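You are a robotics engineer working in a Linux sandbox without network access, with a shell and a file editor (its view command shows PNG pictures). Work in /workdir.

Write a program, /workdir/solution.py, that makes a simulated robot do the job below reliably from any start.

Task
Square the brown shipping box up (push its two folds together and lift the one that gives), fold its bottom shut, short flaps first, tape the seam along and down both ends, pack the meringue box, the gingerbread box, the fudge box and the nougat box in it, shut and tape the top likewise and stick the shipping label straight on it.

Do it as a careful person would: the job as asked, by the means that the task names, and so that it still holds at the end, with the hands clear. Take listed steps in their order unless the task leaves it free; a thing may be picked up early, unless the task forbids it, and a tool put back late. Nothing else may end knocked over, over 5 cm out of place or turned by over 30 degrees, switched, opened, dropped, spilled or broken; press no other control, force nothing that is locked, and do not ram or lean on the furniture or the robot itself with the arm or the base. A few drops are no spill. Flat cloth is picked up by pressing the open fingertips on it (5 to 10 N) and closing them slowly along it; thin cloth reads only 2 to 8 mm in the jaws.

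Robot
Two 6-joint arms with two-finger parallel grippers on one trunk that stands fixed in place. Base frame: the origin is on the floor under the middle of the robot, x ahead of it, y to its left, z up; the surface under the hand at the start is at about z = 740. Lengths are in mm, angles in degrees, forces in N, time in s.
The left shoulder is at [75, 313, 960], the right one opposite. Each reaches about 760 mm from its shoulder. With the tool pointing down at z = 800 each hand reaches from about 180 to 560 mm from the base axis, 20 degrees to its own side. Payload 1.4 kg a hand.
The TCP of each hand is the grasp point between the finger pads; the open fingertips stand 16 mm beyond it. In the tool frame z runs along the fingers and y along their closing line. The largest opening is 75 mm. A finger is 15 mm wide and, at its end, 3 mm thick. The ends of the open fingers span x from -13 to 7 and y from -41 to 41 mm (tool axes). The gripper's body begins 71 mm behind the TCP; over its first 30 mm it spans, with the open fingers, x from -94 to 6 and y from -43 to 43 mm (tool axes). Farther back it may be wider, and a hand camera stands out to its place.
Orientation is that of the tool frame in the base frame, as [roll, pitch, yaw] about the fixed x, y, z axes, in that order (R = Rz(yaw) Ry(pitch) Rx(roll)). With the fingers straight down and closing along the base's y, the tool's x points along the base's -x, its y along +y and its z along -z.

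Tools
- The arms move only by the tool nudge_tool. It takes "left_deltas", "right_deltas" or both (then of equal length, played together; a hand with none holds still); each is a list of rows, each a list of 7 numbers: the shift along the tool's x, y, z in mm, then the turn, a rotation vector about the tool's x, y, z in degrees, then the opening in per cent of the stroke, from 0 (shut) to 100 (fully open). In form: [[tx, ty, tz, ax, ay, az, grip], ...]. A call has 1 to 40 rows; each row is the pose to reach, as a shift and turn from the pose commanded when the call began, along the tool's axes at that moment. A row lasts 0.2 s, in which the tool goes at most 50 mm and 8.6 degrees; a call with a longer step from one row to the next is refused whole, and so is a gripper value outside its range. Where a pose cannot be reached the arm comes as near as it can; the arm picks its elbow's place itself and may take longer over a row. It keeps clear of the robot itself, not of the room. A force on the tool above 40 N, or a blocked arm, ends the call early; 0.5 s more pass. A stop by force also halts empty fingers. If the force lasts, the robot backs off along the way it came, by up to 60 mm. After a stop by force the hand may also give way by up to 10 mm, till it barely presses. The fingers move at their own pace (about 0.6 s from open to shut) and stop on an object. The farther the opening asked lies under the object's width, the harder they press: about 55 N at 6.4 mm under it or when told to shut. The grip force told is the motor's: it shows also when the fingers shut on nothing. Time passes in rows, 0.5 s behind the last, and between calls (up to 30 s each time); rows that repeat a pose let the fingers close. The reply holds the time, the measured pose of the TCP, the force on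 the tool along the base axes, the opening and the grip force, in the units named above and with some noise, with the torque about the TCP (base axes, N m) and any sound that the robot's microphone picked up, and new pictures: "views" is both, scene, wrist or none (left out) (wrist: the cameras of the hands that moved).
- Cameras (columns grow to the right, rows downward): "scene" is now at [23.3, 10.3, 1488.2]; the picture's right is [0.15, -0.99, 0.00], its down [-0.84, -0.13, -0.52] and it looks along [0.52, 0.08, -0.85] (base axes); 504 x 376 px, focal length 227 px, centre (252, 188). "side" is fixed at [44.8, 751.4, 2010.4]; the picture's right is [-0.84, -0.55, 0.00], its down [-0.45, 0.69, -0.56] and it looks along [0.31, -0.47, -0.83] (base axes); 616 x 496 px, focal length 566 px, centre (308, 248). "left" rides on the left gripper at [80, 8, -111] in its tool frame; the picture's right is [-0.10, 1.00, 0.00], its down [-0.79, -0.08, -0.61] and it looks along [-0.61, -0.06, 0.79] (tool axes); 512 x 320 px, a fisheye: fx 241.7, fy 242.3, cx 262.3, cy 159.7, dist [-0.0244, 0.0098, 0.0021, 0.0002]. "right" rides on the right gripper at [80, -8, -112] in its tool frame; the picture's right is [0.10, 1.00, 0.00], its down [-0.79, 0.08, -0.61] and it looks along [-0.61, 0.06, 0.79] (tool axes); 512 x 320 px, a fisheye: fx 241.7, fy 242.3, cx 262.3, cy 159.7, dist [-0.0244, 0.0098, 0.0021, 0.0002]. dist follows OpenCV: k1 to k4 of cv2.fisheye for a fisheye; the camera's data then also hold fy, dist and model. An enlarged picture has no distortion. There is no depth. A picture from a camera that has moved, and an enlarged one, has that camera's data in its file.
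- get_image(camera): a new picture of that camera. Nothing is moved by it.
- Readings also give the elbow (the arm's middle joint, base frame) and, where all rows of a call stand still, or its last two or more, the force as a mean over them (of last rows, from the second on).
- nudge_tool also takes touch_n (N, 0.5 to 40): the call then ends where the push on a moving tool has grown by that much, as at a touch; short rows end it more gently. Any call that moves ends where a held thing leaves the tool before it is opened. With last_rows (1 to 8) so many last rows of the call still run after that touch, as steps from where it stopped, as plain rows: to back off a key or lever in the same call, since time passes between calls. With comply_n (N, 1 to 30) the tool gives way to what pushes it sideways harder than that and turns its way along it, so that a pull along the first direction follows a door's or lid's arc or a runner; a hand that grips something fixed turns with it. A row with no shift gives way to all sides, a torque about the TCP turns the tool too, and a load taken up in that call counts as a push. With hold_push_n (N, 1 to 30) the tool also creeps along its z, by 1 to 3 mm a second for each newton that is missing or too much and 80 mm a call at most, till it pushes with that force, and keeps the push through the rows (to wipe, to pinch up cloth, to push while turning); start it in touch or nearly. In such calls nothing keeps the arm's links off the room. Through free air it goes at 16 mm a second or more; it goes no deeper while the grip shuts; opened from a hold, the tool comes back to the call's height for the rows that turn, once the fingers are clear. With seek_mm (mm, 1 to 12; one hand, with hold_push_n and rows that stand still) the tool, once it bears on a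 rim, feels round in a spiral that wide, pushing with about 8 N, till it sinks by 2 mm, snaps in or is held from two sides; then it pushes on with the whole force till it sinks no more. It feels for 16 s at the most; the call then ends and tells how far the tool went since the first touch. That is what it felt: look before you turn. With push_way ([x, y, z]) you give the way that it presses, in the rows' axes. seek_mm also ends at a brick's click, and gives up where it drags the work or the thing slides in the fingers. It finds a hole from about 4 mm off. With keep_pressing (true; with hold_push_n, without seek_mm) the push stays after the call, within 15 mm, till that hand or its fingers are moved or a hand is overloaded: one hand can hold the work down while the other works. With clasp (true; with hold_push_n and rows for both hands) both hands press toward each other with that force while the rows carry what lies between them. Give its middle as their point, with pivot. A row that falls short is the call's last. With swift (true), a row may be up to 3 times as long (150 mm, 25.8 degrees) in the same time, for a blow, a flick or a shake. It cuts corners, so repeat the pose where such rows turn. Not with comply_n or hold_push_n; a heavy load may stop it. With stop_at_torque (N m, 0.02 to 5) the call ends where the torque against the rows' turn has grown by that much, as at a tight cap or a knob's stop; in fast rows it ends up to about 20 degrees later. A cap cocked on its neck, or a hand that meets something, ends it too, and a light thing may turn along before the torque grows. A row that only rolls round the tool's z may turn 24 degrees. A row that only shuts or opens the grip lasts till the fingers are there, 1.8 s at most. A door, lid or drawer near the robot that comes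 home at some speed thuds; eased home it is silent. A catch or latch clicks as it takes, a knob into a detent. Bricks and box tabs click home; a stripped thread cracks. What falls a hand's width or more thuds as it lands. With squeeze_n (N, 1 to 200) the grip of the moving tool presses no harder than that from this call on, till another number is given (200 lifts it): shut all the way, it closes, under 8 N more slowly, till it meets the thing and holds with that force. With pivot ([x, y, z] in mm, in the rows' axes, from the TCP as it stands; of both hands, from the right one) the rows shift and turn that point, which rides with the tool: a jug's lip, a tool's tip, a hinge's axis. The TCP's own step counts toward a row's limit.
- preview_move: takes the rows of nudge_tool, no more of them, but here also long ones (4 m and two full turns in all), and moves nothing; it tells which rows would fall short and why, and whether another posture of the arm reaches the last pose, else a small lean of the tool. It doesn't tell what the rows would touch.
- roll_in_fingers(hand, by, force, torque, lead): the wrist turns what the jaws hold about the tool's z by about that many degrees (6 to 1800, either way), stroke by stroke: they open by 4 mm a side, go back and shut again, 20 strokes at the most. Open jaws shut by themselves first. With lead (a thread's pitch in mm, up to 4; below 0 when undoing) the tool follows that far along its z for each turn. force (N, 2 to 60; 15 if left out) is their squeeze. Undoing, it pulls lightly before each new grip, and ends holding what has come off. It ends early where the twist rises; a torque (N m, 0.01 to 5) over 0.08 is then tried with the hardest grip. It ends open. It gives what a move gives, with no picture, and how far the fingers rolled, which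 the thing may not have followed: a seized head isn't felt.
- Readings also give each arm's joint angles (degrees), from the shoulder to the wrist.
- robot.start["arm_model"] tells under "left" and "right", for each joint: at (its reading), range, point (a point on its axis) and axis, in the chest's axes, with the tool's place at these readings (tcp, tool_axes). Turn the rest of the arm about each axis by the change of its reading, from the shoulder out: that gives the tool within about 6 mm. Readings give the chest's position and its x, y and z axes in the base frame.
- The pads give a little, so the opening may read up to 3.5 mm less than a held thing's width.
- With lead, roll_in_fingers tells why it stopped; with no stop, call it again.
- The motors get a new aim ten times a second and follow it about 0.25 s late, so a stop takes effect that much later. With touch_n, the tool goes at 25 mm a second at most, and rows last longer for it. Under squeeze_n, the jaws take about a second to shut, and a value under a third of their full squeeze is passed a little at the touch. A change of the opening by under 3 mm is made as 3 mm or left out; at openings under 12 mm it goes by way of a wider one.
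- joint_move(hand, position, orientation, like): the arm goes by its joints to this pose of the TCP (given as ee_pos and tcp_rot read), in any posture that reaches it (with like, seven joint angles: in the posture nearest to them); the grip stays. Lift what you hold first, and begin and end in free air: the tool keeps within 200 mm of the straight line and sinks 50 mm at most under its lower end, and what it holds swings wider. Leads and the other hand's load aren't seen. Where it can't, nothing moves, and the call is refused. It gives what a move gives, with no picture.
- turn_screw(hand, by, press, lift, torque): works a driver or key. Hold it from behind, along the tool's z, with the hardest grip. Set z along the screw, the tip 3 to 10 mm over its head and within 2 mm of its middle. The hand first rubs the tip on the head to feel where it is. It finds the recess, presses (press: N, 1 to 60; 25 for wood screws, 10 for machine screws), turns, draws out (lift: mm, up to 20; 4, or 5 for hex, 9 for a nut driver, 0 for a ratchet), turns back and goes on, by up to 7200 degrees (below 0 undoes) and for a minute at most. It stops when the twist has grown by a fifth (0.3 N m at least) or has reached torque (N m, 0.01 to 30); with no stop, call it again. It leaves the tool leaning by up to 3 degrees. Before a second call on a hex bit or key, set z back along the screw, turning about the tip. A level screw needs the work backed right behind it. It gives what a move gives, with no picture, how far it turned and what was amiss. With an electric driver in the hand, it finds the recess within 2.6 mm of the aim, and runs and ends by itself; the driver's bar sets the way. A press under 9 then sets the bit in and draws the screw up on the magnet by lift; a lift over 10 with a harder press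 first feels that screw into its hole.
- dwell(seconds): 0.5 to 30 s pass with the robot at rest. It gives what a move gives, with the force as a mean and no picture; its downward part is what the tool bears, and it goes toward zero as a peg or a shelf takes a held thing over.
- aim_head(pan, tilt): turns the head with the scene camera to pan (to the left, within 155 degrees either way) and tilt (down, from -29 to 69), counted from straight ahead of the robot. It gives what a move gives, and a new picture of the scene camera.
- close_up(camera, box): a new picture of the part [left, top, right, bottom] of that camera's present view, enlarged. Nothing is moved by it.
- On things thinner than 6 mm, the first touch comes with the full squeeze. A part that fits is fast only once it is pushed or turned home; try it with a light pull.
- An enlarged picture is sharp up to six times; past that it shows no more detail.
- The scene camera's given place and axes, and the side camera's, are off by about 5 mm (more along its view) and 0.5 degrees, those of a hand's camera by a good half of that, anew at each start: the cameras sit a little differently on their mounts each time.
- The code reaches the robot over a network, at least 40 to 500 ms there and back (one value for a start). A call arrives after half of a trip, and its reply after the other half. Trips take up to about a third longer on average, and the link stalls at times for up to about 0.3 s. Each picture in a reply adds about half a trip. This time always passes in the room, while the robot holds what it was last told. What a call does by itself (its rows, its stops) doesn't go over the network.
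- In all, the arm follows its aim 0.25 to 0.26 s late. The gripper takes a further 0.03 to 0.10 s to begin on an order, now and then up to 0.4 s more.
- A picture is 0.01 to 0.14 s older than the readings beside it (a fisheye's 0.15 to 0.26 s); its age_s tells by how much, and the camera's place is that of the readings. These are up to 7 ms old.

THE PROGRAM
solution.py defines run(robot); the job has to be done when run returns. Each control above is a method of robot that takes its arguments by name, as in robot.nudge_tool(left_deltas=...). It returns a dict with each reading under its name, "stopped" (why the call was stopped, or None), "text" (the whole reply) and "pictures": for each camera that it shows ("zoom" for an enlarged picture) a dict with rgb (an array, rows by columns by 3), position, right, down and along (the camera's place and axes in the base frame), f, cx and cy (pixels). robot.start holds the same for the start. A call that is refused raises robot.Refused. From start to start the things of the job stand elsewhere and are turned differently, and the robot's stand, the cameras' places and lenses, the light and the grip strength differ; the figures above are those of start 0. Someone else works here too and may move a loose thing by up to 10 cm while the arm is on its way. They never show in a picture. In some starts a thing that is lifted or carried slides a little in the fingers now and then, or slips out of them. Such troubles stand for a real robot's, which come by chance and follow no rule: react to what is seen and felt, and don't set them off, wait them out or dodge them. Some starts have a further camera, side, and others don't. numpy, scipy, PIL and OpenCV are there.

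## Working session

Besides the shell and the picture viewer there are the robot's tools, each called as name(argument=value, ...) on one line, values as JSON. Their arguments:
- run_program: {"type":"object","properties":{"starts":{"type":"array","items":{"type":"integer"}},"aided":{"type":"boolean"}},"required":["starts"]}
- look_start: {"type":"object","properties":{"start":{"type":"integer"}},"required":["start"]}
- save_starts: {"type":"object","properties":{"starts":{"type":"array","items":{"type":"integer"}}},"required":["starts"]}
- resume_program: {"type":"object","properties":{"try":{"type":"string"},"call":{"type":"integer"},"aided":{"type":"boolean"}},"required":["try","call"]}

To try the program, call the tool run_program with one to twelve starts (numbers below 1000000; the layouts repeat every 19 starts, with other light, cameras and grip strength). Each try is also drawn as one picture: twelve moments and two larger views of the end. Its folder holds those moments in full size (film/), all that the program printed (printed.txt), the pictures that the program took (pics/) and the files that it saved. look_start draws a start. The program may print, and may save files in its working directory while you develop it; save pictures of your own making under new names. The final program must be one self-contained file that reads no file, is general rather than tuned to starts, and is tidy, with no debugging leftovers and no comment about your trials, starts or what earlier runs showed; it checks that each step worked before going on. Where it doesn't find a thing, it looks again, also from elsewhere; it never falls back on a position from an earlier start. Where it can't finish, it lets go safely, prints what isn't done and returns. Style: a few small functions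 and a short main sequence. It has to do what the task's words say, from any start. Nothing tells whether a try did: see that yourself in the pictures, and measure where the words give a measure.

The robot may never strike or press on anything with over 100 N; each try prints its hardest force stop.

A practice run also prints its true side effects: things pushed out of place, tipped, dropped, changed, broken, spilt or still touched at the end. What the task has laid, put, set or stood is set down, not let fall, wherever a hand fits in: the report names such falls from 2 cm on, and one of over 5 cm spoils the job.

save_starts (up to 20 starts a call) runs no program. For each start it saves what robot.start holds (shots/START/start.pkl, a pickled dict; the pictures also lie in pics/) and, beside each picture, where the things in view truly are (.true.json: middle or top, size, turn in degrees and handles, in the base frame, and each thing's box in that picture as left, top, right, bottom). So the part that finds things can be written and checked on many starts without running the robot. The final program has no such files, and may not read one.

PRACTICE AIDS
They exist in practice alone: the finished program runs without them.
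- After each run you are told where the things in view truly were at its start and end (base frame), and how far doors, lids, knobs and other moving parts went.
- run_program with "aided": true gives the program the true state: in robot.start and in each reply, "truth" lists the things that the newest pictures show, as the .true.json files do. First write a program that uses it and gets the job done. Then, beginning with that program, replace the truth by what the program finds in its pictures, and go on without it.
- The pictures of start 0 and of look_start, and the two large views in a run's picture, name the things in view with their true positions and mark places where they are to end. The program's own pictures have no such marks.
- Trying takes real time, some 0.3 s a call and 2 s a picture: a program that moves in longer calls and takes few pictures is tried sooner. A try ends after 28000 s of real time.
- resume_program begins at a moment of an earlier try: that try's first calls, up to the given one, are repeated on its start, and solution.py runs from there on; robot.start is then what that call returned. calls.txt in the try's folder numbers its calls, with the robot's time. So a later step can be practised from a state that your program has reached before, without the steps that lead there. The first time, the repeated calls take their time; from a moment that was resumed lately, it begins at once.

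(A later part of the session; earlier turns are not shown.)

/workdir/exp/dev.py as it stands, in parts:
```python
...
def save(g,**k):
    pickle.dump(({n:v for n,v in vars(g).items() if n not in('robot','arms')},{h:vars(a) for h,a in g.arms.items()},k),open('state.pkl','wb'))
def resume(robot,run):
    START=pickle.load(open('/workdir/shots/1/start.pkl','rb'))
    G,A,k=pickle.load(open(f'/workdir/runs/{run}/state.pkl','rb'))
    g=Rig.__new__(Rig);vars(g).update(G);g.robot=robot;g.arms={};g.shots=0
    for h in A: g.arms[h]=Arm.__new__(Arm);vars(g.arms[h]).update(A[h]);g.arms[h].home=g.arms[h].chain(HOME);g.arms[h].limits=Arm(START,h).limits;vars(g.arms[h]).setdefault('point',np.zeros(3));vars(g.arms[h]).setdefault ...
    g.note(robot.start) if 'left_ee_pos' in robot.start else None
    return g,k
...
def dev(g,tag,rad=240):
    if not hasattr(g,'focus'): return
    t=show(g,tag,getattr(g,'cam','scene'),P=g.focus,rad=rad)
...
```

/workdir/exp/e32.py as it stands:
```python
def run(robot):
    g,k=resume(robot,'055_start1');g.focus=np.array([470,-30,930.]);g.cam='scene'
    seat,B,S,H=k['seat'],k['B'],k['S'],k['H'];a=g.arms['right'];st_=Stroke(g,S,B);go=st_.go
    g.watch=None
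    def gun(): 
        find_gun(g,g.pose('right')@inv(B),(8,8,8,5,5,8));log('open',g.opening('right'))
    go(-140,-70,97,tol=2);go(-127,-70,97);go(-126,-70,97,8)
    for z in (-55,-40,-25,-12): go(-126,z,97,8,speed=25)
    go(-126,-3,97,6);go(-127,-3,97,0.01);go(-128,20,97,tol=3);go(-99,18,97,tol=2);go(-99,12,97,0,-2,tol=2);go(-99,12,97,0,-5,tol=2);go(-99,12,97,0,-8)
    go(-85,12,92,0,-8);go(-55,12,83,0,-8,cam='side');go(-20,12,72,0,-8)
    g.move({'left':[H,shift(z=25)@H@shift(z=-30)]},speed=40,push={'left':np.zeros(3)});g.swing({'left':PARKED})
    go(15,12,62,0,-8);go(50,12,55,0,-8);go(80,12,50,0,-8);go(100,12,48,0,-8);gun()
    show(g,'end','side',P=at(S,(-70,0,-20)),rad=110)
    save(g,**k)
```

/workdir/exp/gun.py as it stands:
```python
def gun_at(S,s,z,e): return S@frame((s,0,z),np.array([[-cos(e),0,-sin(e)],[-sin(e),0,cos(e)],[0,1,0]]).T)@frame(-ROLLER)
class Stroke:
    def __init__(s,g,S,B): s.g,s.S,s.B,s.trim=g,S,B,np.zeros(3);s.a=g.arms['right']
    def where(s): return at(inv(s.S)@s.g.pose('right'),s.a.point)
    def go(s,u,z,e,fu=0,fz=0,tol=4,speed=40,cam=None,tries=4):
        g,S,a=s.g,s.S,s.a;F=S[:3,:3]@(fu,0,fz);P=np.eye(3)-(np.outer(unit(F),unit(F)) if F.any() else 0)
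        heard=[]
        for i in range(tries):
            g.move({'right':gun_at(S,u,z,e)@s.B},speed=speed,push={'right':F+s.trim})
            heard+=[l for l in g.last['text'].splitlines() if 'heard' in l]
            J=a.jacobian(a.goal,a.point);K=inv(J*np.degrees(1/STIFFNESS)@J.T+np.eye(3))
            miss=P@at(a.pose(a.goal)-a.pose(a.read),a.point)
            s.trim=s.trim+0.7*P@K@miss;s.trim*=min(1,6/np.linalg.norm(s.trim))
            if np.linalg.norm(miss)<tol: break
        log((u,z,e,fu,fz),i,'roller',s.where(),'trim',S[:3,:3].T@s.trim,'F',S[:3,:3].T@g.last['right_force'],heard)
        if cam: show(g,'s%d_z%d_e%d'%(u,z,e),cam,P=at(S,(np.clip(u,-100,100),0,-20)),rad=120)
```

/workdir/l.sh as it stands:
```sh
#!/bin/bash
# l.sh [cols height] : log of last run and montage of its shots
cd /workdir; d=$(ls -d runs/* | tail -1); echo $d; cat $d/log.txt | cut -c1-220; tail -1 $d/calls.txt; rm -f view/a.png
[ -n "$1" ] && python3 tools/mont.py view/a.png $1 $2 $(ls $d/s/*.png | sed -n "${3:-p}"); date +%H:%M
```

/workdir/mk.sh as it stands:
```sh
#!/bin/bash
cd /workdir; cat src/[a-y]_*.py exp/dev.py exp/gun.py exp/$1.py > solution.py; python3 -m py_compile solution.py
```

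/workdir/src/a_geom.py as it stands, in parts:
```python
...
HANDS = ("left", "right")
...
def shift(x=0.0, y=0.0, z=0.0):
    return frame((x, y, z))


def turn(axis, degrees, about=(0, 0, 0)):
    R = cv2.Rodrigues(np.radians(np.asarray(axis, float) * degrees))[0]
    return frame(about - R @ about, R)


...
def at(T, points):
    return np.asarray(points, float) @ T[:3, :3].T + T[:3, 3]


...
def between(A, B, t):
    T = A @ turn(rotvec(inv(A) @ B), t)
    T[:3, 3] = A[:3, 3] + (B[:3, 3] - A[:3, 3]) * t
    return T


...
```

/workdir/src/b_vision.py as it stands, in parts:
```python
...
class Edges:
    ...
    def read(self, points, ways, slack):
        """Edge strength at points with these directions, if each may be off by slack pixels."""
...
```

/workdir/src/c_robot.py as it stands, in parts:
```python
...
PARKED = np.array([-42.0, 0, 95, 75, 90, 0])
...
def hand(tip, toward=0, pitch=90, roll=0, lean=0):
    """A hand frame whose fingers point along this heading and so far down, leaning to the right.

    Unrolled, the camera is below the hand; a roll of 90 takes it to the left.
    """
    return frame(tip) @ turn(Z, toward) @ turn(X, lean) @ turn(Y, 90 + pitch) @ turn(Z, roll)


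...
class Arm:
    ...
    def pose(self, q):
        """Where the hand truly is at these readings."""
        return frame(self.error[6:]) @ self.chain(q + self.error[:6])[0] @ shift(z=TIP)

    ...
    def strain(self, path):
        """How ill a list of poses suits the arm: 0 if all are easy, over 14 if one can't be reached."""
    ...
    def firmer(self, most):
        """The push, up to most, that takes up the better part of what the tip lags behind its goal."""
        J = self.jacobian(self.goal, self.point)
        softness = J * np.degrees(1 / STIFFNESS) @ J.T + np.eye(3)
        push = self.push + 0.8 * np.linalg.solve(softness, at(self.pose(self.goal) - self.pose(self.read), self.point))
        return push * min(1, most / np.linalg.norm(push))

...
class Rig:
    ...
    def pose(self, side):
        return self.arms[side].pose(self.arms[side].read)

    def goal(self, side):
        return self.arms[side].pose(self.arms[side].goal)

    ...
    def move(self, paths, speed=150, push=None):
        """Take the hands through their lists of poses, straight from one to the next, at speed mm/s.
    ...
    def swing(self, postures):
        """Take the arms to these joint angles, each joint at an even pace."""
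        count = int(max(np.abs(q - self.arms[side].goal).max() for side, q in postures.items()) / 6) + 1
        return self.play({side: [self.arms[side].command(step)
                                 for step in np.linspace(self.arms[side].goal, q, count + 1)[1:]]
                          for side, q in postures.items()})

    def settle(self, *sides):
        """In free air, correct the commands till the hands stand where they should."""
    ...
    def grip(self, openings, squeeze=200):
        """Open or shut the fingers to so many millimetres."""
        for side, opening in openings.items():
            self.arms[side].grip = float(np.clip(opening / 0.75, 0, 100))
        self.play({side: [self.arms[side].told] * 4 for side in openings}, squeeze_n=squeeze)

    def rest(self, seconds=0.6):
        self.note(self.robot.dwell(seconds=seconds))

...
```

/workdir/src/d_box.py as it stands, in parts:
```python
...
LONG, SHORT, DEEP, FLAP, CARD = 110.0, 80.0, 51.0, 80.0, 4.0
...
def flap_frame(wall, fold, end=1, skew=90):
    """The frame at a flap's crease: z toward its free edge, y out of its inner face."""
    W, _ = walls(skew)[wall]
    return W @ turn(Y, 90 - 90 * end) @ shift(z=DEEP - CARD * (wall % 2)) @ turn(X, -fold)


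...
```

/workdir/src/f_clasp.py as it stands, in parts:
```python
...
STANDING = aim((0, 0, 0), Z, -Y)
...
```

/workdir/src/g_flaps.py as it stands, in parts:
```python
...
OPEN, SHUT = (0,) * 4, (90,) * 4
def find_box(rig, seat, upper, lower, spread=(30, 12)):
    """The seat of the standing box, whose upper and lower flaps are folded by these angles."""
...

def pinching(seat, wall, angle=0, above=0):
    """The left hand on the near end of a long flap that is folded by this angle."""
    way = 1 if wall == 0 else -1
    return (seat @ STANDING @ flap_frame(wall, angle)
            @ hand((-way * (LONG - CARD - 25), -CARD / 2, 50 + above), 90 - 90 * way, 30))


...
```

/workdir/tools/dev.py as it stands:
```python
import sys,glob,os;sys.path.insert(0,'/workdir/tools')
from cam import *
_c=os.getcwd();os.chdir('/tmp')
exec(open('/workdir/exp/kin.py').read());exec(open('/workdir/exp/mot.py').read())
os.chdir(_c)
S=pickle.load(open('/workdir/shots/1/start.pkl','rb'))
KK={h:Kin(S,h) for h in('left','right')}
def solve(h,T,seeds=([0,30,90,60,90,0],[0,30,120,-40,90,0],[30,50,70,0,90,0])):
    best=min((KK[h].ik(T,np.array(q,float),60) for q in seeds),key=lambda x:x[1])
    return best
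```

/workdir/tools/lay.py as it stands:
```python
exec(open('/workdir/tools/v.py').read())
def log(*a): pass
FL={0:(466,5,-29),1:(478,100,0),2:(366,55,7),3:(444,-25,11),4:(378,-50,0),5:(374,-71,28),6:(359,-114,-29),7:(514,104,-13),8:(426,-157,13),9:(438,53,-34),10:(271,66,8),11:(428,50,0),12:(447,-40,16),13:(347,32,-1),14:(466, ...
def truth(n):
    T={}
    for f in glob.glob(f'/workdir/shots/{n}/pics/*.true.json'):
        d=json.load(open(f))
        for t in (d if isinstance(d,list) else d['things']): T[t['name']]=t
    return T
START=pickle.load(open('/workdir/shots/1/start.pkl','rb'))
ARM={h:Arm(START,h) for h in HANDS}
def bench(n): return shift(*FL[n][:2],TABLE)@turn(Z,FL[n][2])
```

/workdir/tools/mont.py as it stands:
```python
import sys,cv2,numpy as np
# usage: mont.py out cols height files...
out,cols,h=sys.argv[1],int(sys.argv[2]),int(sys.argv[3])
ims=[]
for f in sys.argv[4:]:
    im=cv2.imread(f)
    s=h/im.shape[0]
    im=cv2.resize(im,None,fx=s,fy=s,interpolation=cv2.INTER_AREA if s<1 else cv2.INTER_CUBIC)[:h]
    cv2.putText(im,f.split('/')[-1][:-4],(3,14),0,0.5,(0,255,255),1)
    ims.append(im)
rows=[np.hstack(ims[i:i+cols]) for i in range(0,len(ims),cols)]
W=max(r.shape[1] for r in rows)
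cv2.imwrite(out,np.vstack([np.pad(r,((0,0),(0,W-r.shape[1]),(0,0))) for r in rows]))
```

View /workdir/view/a.png

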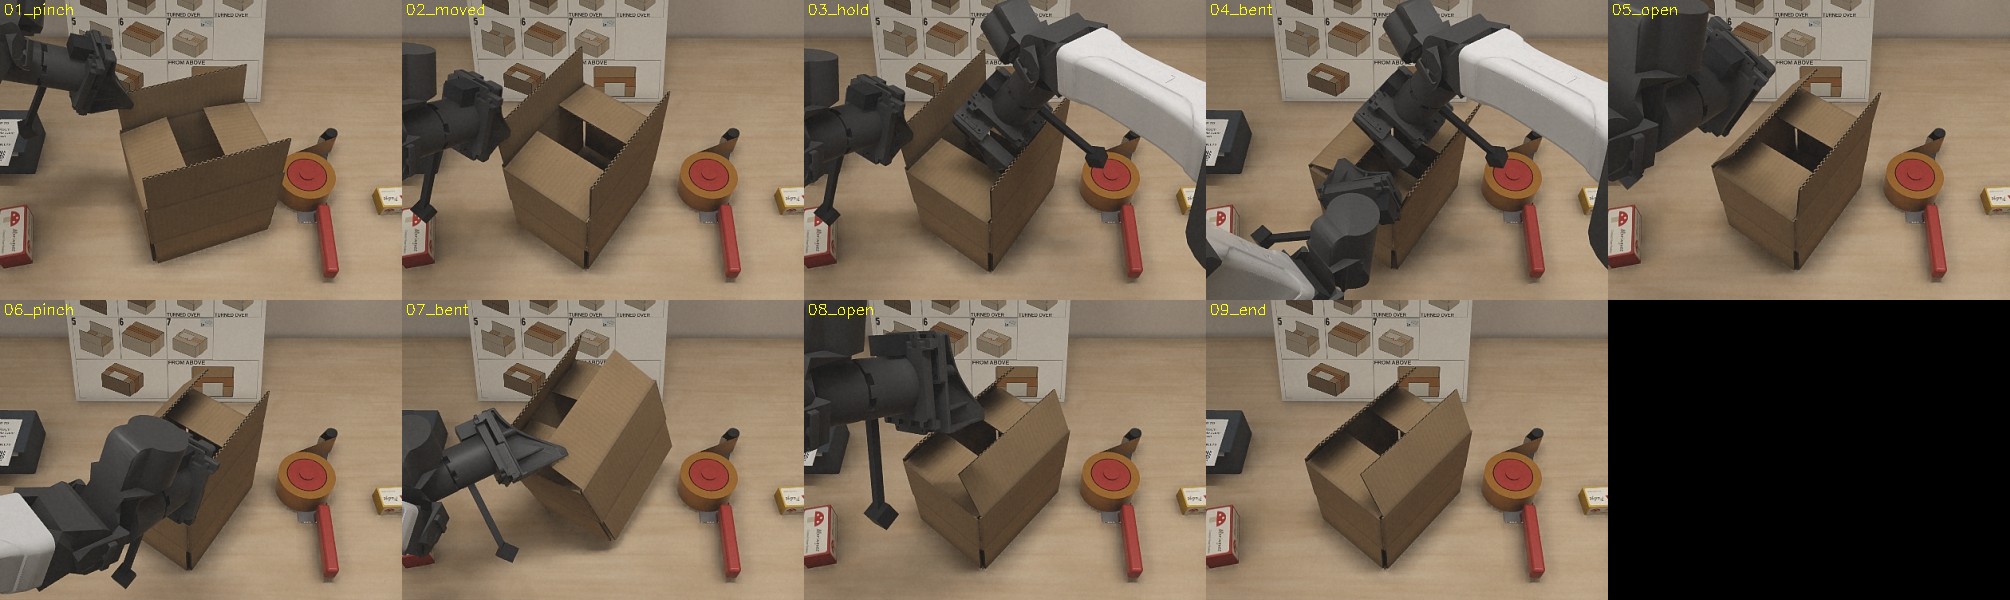

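```bash
cd /workdir; python3 - <<'E'
s=open('/workdir/src/g_flaps.py').read()
s=s[:s.index('def pinching')]+'''def pinching(seat, angle=0, above=0):
    """The left hand on the near end of the left long flap, which is folded by this angle."""
    return seat @ STANDING @ flap_frame(2, angle) @ hand((LONG - CARD - 20, -CARD / 2, 52 + above), 180, 25)


def drag(rig, seat, spot):
    """Pinch the left long flap and take the box to its spot by it."""
    rig.grip({"left": 36})
    rig.move({"left": [pinching(seat, above=above) for above in (110, 50)]})
    rig.settle("left")
    rig.move({"left": pinching(seat)}, speed=50)
    rig.settle("left")
    rig.grip({"left": 0})
    dev(rig, "pinch")
    rig.move({"left": [shift(z=10) @ pinching(between(seat, spot, t)) for t in np.linspace(0, 1, 5)]}, speed=50)
    rig.settle("left")
    rig.move({"left": pinching(spot)}, speed=30)
    dev(rig, "moved")


def fold_long(rig, seat):
    """Bend the pinched flap in while the short ones are held down, then push the other one in against it."""
    def pusher(angle, gap=0):
        tip = at(STANDING @ flap_frame(0, angle), (-10, -CARD - 3 - gap, 62))
        return seat @ hand(tip, 0, 55)

    holder, free = seat @ hand((-18, 0, DEEP - 10), 0, 57), np.zeros(3)
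    rig.grip({"right": 75})
    rig.move({"right": [shift(z=30) @ holder @ shift(z=-130), shift(z=10) @ holder @ shift(z=-40)]})
    rig.settle("right")
    rig.move({"right": holder, "left": pinching(seat)}, speed=40, push={"right": -1.5 * Z, "left": -6 * Z})
    dev(rig, "hold")
    rig.move({"left": [pinching(seat, angle) for angle in (15, 30, 45, 60)]}, speed=60)
    dev(rig, "bent")
    rig.move({"right": [holder @ shift(z=-125), shift(z=30) @ pusher(0, 25), pusher(0, 15)]}, push={"right": free})
    rig.settle("right")
    dev(rig, "by")
    before = 0
    for angle in (0, 8, 16, 28, 42, 56, 70, 82, 88):
        push = at(turn(seat[:3, 1], angle - before), rig.arms["right"].firmer(9))
        rig.move({"right": pusher(angle), "left": pinching(seat, 60)}, speed=40,
                 push={"right": push, "left": -push * (1, 1, 0) - 6 * Z})
        before = angle
        log(push, (rig.goal("right") - rig.pose("right"))[:3, 3])
        if angle in (16,42,88): dev(rig, "f%d" % angle)
    rig.rest(12)
    rig.move({"right": [pusher(70), pusher(50, 15), shift(z=90) @ pusher(10, 20)],
              "left": [pinching(seat, angle) for angle in (55, 45, 36)]}, speed=60, push=dict.fromkeys(HANDS, free))
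    rig.grip({"left": 30})
    rig.move({"left": [pinching(seat, 36, 45), shift(z=70) @ pinching(seat, 25, 55)]}, speed=80)
    dev(rig, "open")
'''
open('/workdir/src/g_flaps.py','w').write(s)
E
cat > exp/e33.py <<'E'
def run(robot):
    g,k=resume(robot,'048_start1');g.focus=np.array([465,0,930.]);g.cam='scene'
    spot=shift(480,25,871)@turn(Z,57)
    drag(g,k['seat'],spot);fold_long(g,spot)
    g.swing({h:PARKED for h in HANDS});dev(g,'end')
    seat=find_box(g,spot,(53,88,36,88),OPEN);save(g,seat=seat)
E
./mk.sh e33; python3 - <<'E'
exec(open('/workdir/tools/lay.py').read())
for z in (871,795):
  for y in (-110,-40,30):
    s=shift(480,y,z)@turn(Z,57);H=s@hand((-18,0,DEEP-10),0,57)
    print(z,y,[round(ARM['left'].strain(pinching(s,a,b))) for a,b in ((0,110),(0,0),(40,0),(60,0),(36,45))],round(ARM['right'].strain([H,shift(z=30)@H@shift(z=-130)])))
E
```

```text
871 -110 [0, 0, 0, 0, 0] 0
871 -40 [0, 0, 0, 0, 0] 0
871 30 [0, 0, 0, 0, 0] 0
795 -110 [0, 0, 0, 0, 0] 0
795 -40 [0, 0, 0, 0, 0] 0
795 30 [0, 0, 0, 0, 0] 0
```

resume_program(try="048_start1", call=214, aided=true)

```text
start 1: the program ran to its end; ended at 516 s after 52 calls; force stops 0; side effects: none; picture: runs/065_start1/film.png
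truly, at the start (base frame, mm): meringue box middle [409.0, 337.0, 761.0], turned -169.0 degrees; brown shipping box inside top [433.0, 180.0, 823.0], turned -90.0 degrees; gingerbread box middle [401.0, 509.0, 757.0], turned -46.0 degrees; fudge box middle [491.0, -370.0, 755.0], turned 93.0 degrees; nougat box middle [379.0, -408.0, 754.0], turned 130.0 degrees; shipping label middle [583.0, 400.0, 815.0], turned -90.0 degrees; short toadstool stem middle [448.0, -570.0, 777.0], turned -90.0 degrees; tall toadstool stem middle [498.0, -620.0, 788.0], turned -90.0 degrees; chocolate fir middle [548.0, -570.0, 795.0], turned -90.0 degrees; red tape gun middle [486.0, -204.0, 769.0], turned -2.0 degrees; short toadstool stem middle [448.0, -670.0, 777.0], turned -90.0 degrees; chocolate fir middle [548.0, -620.0, 795.0], turned -90.0 degrees; cake pillar middle [598.0, -570.0, 801.0], turned -90.0 degrees; drying block middle [523.0, -645.0, 754.0], turned -90.0 degrees; chocolate fir middle [548.0, -670.0, 795.0], turned -90.0 degrees; cake pillar middle [598.0, -620.0, 801.0], turned -90.0 degrees
truly, at the end (base frame, mm): brown shipping box middle [445.0, -42.0, 871.0], turned -34.0 degrees; meringue box middle [409.0, 338.0, 761.0], turned -168.0 degrees; brown shipping box inside top [490.0, 26.0, 916.0], turned -34.0 degrees; gingerbread box middle [401.0, 509.0, 757.0], turned -46.0 degrees; fudge box middle [491.0, -370.0, 755.0], turned 93.0 degrees; nougat box middle [379.0, -408.0, 754.0], turned 130.0 degrees; shipping label middle [583.0, 400.0, 815.0], turned -90.0 degrees; short toadstool stem middle [448.0, -570.0, 777.0], turned -90.0 degrees; short toadstool stem middle [448.0, -670.0, 777.0], turned -90.0 degrees; tall toadstool stem middle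 [498.0, -620.0, 788.0], turned -90.0 degrees; chocolate fir middle [548.0, -570.0, 795.0], turned -90.0 degrees; chocolate fir middle [548.0, -620.0, 795.0], turned -90.0 degrees; drying block middle [523.0, -645.0, 754.0], turned -90.0 degrees; chocolate fir middle [548.0, -670.0, 795.0], turned -90.0 degrees; cake pillar middle [598.0, -570.0, 801.0], turned -90.0 degrees; cake pillar middle [598.0, -620.0, 801.0], turned -90.0 degrees
truly, parts that move: brown shipping box back bottom flap turns from 90 (shut) to 0 (open) degrees: 0.4 at the start, -1.5 to 62.9 on the way, 35.8 at the end; brown shipping box left bottom flap turns from 90 (shut) to 0 (open) degrees: 80.8 at the start, 80.7 to 90.2 on the way, 85.4 at the end; brown shipping box left wall turns from 90 (shut) to 0 (open) degrees: 89.9 at the start, 87.6 to 89.9 on the way, 89.6 at the end; brown shipping box back wall turns from 90 (shut) to 0 (open) degrees: 90.1 at the start, 90.1 to 92.4 on the way, 90.4 at the end; brown shipping box front bottom flap turns from 90 (shut) to 0 (open) degrees: 0.5 at the start, -3 to 53.7 on the way, 29.8 at the end; brown shipping box right bottom flap turns from 90 (shut) to 0 (open) degrees: 80.9 at the start, 80.6 to 89.2 on the way, 86.1 at the end; brown shipping box left top flap turns from 90 (shut) to 0 (open) degrees: 0 at the start, 0 to 0 on the way, 0 at the end; brown shipping box back top flap turns from 90 (shut) to 0 (open) degrees: 1.1 at the start, 0.7 to 3.3 on the way, 1.3 at the end
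```

```bash
cd /workdir; ./l.sh 5 280
```

```text
runs/065_start1
pinch | btf=1 bw=90 lbf=81 lw=90 rbf=81 rw=90 | in [479.0, 7.0, 916.0] -71.0 | box [401.0, -20.0, 871.0] 90 | tips [516.4 110.3 975. ] [ 245.6 -497.3 1001.6]
moved | btf=1 bw=92 lbf=81 lw=88 rbf=81 rw=88 | in [485.0, 32.0, 917.0] -33.0 | box [440.0, -36.0, 871.0] 90 | tips [450.9 138.6 975.8] [ 244.4 -497.4 1000.7]
hold | bbf=1 bw=91 ftf=1 lbf=86 lw=89 rbf=85 rw=89 | in [486.0, 30.0, 916.0] -34.0 | box [440.0, -37.0, 871.0] 90 | tips [450.2 138.2 973.3] [466.    4.3 924.5]
bent | bbf=60 bw=92 fbf=1 ftf=1 lbf=90 lw=88 rbf=89 rw=88 | in [489.0, 28.0, 916.0] -34.0 | box [444.0, -40.0, 871.0] 90 | tips [425.4  99.8 947.4] [470.3   6.6 919.3]
by | bbf=60 btf=1 bw=92 fbf=-1 lbf=87 lw=88 rbf=89 rw=88 | in [489.0, 28.0, 916.0] -34.0 | box [444.0, -40.0, 871.0] 90 | tips [425.1  99.8 946.9] [416.4 -54.7 984. ]
[-0.1 -0.1  0.1] [1.9 3.4 1.7]
[0.2 0.4 0. ] [3.9 6.5 4. ]
[ 0.7  1.2 -0.1] [8.7 9.6 6.1]
f16 | bbf=61 btf=2 bw=92 fbf=4 lbf=87 lw=88 rbf=89 rw=88 | in [490.0, 31.0, 916.0] -33.0 | box [446.0, -38.0, 872.0] 90 | tips [425.4 100.  946.7] [425.  -37.5 977.4]
[ 1.7  2.5 -0.7] [12.3 14.1  2.7]
[ 3.3  4.2 -3. ] [12.  16.3 15.8]
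f42 | bbf=62 bw=92 fbf=15 ftf=-1 lbf=87 lw=88 rbf=89 rw=88 | in [495.0, 42.0, 917.0] -30.0 | box [454.0, -28.0, 872.0] 90 | tips [426.3 107.4 945.5] [435.8 -22.6 957. ]
[ 4.1  5.4 -3.7] [16.3 20.5 13.9]
[ 4.6  6.  -4.9] [13.2 16.2 10.1]
[ 4.4  5.6 -5.5] [15.5 20.3 -0.8]
[ 4.4  5.4 -5.7] [13.9 19.4 -5.2]
f88 | bbf=63 bw=90 fbf=53 ftf=-3 lbf=88 lw=90 rbf=88 rw=90 | in [498.0, 45.0, 916.0] -30.0 | box [457.0, -26.0, 871.0] 90 | tips [425.9 110.1 944.3] [447.8  -4.3 936.3]
open | bbf=36 bw=90 fbf=30 ftf=1 lbf=85 lw=90 rbf=86 rw=90 | in [490.0, 26.0, 916.0] -34.0 | box [445.0, -42.0, 871.0] 90 | tips [ 428.4   98.8 1098.2] [ 420.6  -47.8 1068.4]
end |  | in [490.0, 26.0, 916.0] -34.0 | box [445.0, -42.0, 871.0] 90 | tips [ 257.5  473.  1002.5] [ 254.2 -501.9 1002.2]
box 90 [478.3  22.6 871. ] 55.8 0.43
box 86 [477.1  21.3 871. ] 56.6 0.41
box 94 [478.4  21.2 871. ] 54.6 0.38
266 515.4 s close_up
10:41
```

View /workdir/view/a.png

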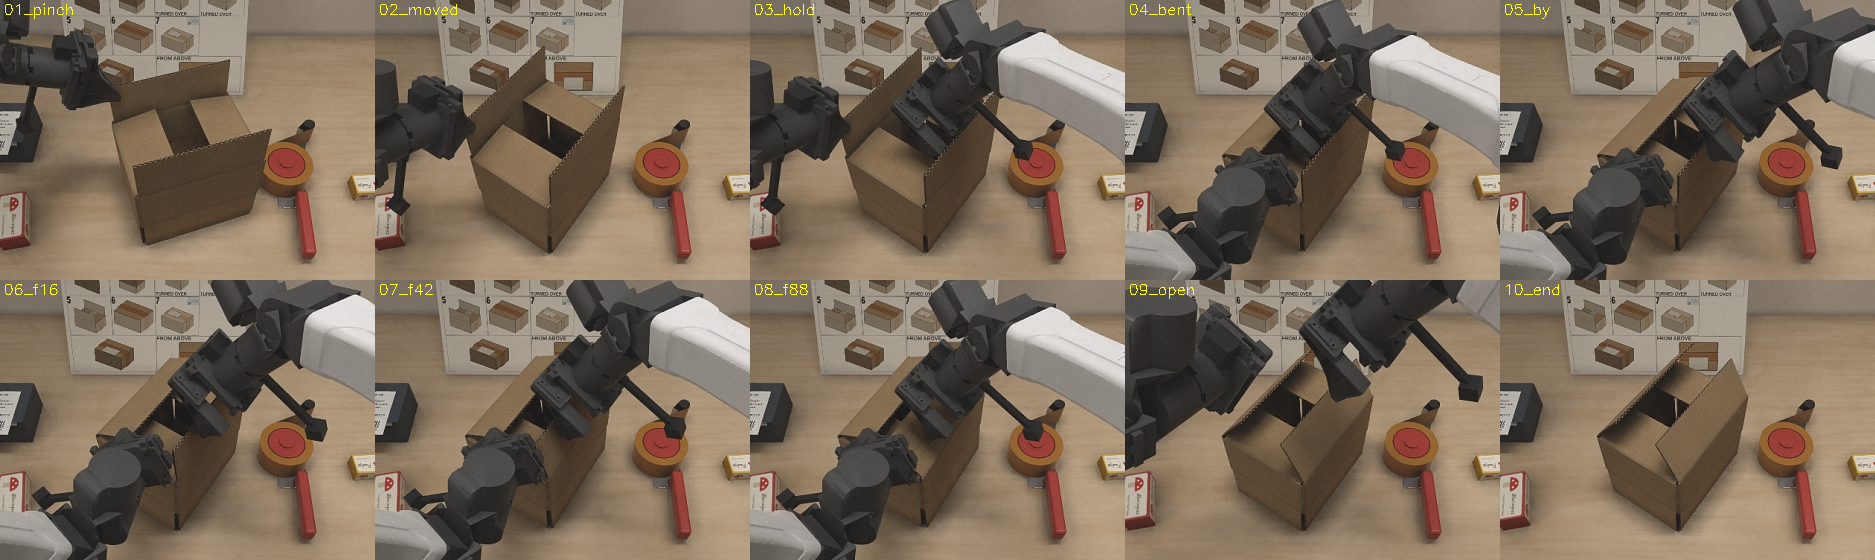

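```bash
cd /workdir; ls; wc -l src/* exp/dev.py exp/gun.py exp/e32.py exp/e33.py; cat mk.sh l.sh
```

```text
__pycache__
exp
l.sh
mk.sh
pics
runs
shots
solution.py
src
start0
tools
view
   87 src/a_geom.py
  100 src/b_vision.py
  328 src/c_robot.py
   31 src/d_box.py
  102 src/e_square.py
   53 src/f_clasp.py
  100 src/g_flaps.py
   27 src/h_gun.py
   60 exp/dev.py
   16 exp/gun.py
   14 exp/e32.py
    6 exp/e33.py
  924 total
#!/bin/bash
cd /workdir; cat src/[a-y]_*.py exp/dev.py exp/gun.py exp/$1.py > solution.py; python3 -m py_compile solution.py
#!/bin/bash
# l.sh [cols height] : log of last run and montage of its shots
cd /workdir; d=$(ls -d runs/* | tail -1); echo $d; cat $d/log.txt | cut -c1-220; tail -1 $d/calls.txt; rm -f view/a.png
[ -n "$1" ] && python3 tools/mont.py view/a.png $1 $2 $(ls $d/s/*.png | sed -n "${3:-p}"); date +%H:%M
```

```bash
cd /workdir; cat src/a_geom.py src/b_vision.py
```

```text
"""Square up, tape, pack, close and label a shipping box with two soft arms."""
import cv2
import numpy as np
from scipy.optimize import least_squares
from scipy.spatial.transform import Rotation

TABLE = 740.0
HANDS = ("left", "right")
X, Y, Z = np.eye(3)


# ---------------------------------------------------------------- geometry

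def unit(v):
    return np.asarray(v, float) / np.linalg.norm(v, axis=-1, keepdims=True)


def frame(origin=(0, 0, 0), axes=np.eye(3)):
    T = np.eye(4)
    T[:3, :3], T[:3, 3] = axes, origin
    return T


def shift(x=0.0, y=0.0, z=0.0):
    return frame((x, y, z))


def turn(axis, degrees, about=(0, 0, 0)):
    R = cv2.Rodrigues(np.radians(np.asarray(axis, float) * degrees))[0]
    return frame(about - R @ about, R)


def aim(origin, z, x):
    """The frame with this z axis and its x axis as near to x as can be."""
    z = unit(z)
    x = unit(x - z * (z @ x))
    return frame(origin, np.c_[x, np.cross(z, x), z])


def at(T, points):
    return np.asarray(points, float) @ T[:3, :3].T + T[:3, 3]


def inv(T):
    return np.linalg.inv(T)


def rotvec(R):
    return Rotation.from_matrix(R[:3, :3]).as_rotvec(degrees=True)


def apart(A, B):
    """Distance and angle between two frames."""
    return np.linalg.norm(A[:3, 3] - B[:3, 3]), np.linalg.norm(rotvec(inv(A) @ B))


def between(A, B, t):
    T = A @ turn(rotvec(inv(A) @ B), t)
    T[:3, 3] = A[:3, 3] + (B[:3, 3] - A[:3, 3]) * t
    return T


def heading(v):
    return np.degrees(np.arctan2(v[1], v[0]))


def level(degrees):
    return turn(Z, degrees)[:3, 0]


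def wrap(degrees, period=360):
    return (degrees + period / 2) % period - period / 2


def sin(degrees):
    return np.sin(np.radians(degrees))


def cos(degrees):
    return np.cos(np.radians(degrees))


def block(T, low, high):
    """A cuboid as (frame at its middle, half sizes), from its corners in the frame T."""
    low, high = np.array(low, float), np.array(high, float)
    return T @ frame((low + high) / 2), np.abs(high - low) / 2


# ---------------------------------------------------------------- pictures

def project(picture, points):
    d = (points - picture["position"]) @ np.array([picture[k] for k in ("right", "down", "along")]).T
    return picture["f"] * d[..., :2] / d[..., 2:] + (picture["cx"], picture["cy"])


def unproject(picture, pixels, height):
    """The points at this height that lie behind these pixels."""
    d = (np.asarray(pixels, float) - (picture["cx"], picture["cy"])) / picture["f"]
    ray = d @ np.array([picture["right"], picture["down"]]) + picture["along"]
    return picture["position"] + ray * (height - picture["position"][2]) / ray[..., 2:]


def scale(picture, point):
    """Pixels to the millimetre at a point."""
    return picture["f"] / ((point - picture["position"]) @ picture["along"])


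def hidden(picture, points, blocks):
    """Which points lie behind one of the blocks."""
    covered = np.zeros(len(points), bool)
    for T, half in blocks:
        start = at(inv(T), points)
        way = unit(at(inv(T), picture["position"]) - start) + 1e-9
        ends = np.array([(-half - start) / way, (half - start) / way])
        covered |= ends.max(0).min(1) > np.maximum(ends.min(0).max(1), 0) + 0.3
    return covered


def block_edges(blocks, shortest=10):
    lines = []
    for T, half in blocks:
        for i in np.flatnonzero(2 * half > shortest):
            for signs in ((1, 1), (1, -1), (-1, 1), (-1, -1)):
                lines.append(at(T, [np.insert(signs, i, end) * half for end in (-1, 1)]))
    return lines


def dotted(lines, spacing=9):
    """Points along lines, and the lines' directions there."""
    points, ways = [], []
    for a, b in lines:
        n = max(1, int(np.linalg.norm(b - a) / spacing))
        points += [a + (b - a) * (i + 0.5) / n for i in range(n)]
        ways += [unit(b - a)] * n
    return np.array(points), np.array(ways)


class Edges:
    """How strongly a picture shows an edge, for each pixel and each of 12 directions."""

    def __init__(self, picture):
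        self.picture, self.widened = picture, {}
        light = np.log(cv2.GaussianBlur(picture["rgb"].astype(np.float32), (0, 0), 0.8) + 12)
        warmth = 2.5 * cv2.GaussianBlur(light[..., 0] - light[..., 2], (0, 0), 0.8)
        down, right = np.gradient(np.dstack([light.mean(2), warmth]), axis=(0, 1))
        self.maps = []
        for angle in np.arange(12) * 15:
            across, along = down * cos(angle) - right * sin(angle), down * sin(angle) + right * cos(angle)
            step = np.maximum(np.abs(across) - np.abs(along), 0).max(2) ** 2
            self.maps.append((step / (step + 0.04 ** 2)).astype(np.float32))

    def read(self, points, ways, slack):
        """Edge strength at points with these directions, if each may be off by slack pixels."""
        if slack not in self.widened:
            square = np.ones((2 * slack + 1,) * 2)
            self.widened[slack] = np.pad([cv2.GaussianBlur(cv2.dilate(m, square), (0, 0), 0.5 + slack / 2)
                                          for m in self.maps], ((0, 0), (1, 1), (1, 1)))
        maps, pixels = self.widened[slack], project(self.picture, points)
        d = project(self.picture, points + ways) - pixels
        direction = np.rint(np.arctan2(d[..., 1], d[..., 0]) * 12 / np.pi).astype(int) % 12
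        u, v = (np.clip(pixels[..., i] + 1.5, 0, maps.shape[2 - i] - 1).astype(int) for i in (0, 1))
        return maps[direction, v, u]


def locate(edges, lines, guess, spread, blocks=(), others=()):
    """The pose near guess at which a model's lines lie best on a picture's edges, and how well (0 to 1).

    spread bounds the shifts along and turns about the model's axes; blocks are the model's own solids
    and others those of the room that may hide it.
    """
    points, ways = dotted(lines)
    seen = ~hidden(edges.picture, at(guess, points), [(guess @ T, half) for T, half in blocks] + list(others))
    if seen.sum() < 10:
        return guess, 0.0
    points, ways = points[seen], ways[seen]
    lever = np.r_[1, 1, 1, np.full(3, np.radians(np.linalg.norm(points, axis=1).mean()))]
    random, best, reach = np.random.default_rng(0), np.zeros((1, 6)), np.array(spread, float)
    for step, count in ((5, 16000), (3, 3000), (1.5, 1500), (0.7, 800), (0.3, 600)):
        tries = best[random.integers(len(best), size=count)] + random.uniform(-1, 1, (count, 6)) * reach
        R = guess[:3, :3] @ Rotation.from_rotvec(tries[:, 3:], degrees=True).as_matrix()
        some = slice(None, None, 1 + len(points) * count // 2000000)
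        fit = edges.read(points[some] @ R.transpose(0, 2, 1) + at(guess, tries[:, None, :3]),
                         ways[some] @ R.transpose(0, 2, 1), int(step * scale(edges.picture, guess[:3, 3]))).mean(1)
        best, reach = tries[np.argsort(-fit)[:count // 100]], np.minimum(reach, 1.5 * step / lever)
    found = best.mean(0)
    return guess @ frame(found[:3]) @ turn(found[3:], 1), fit.max()
```

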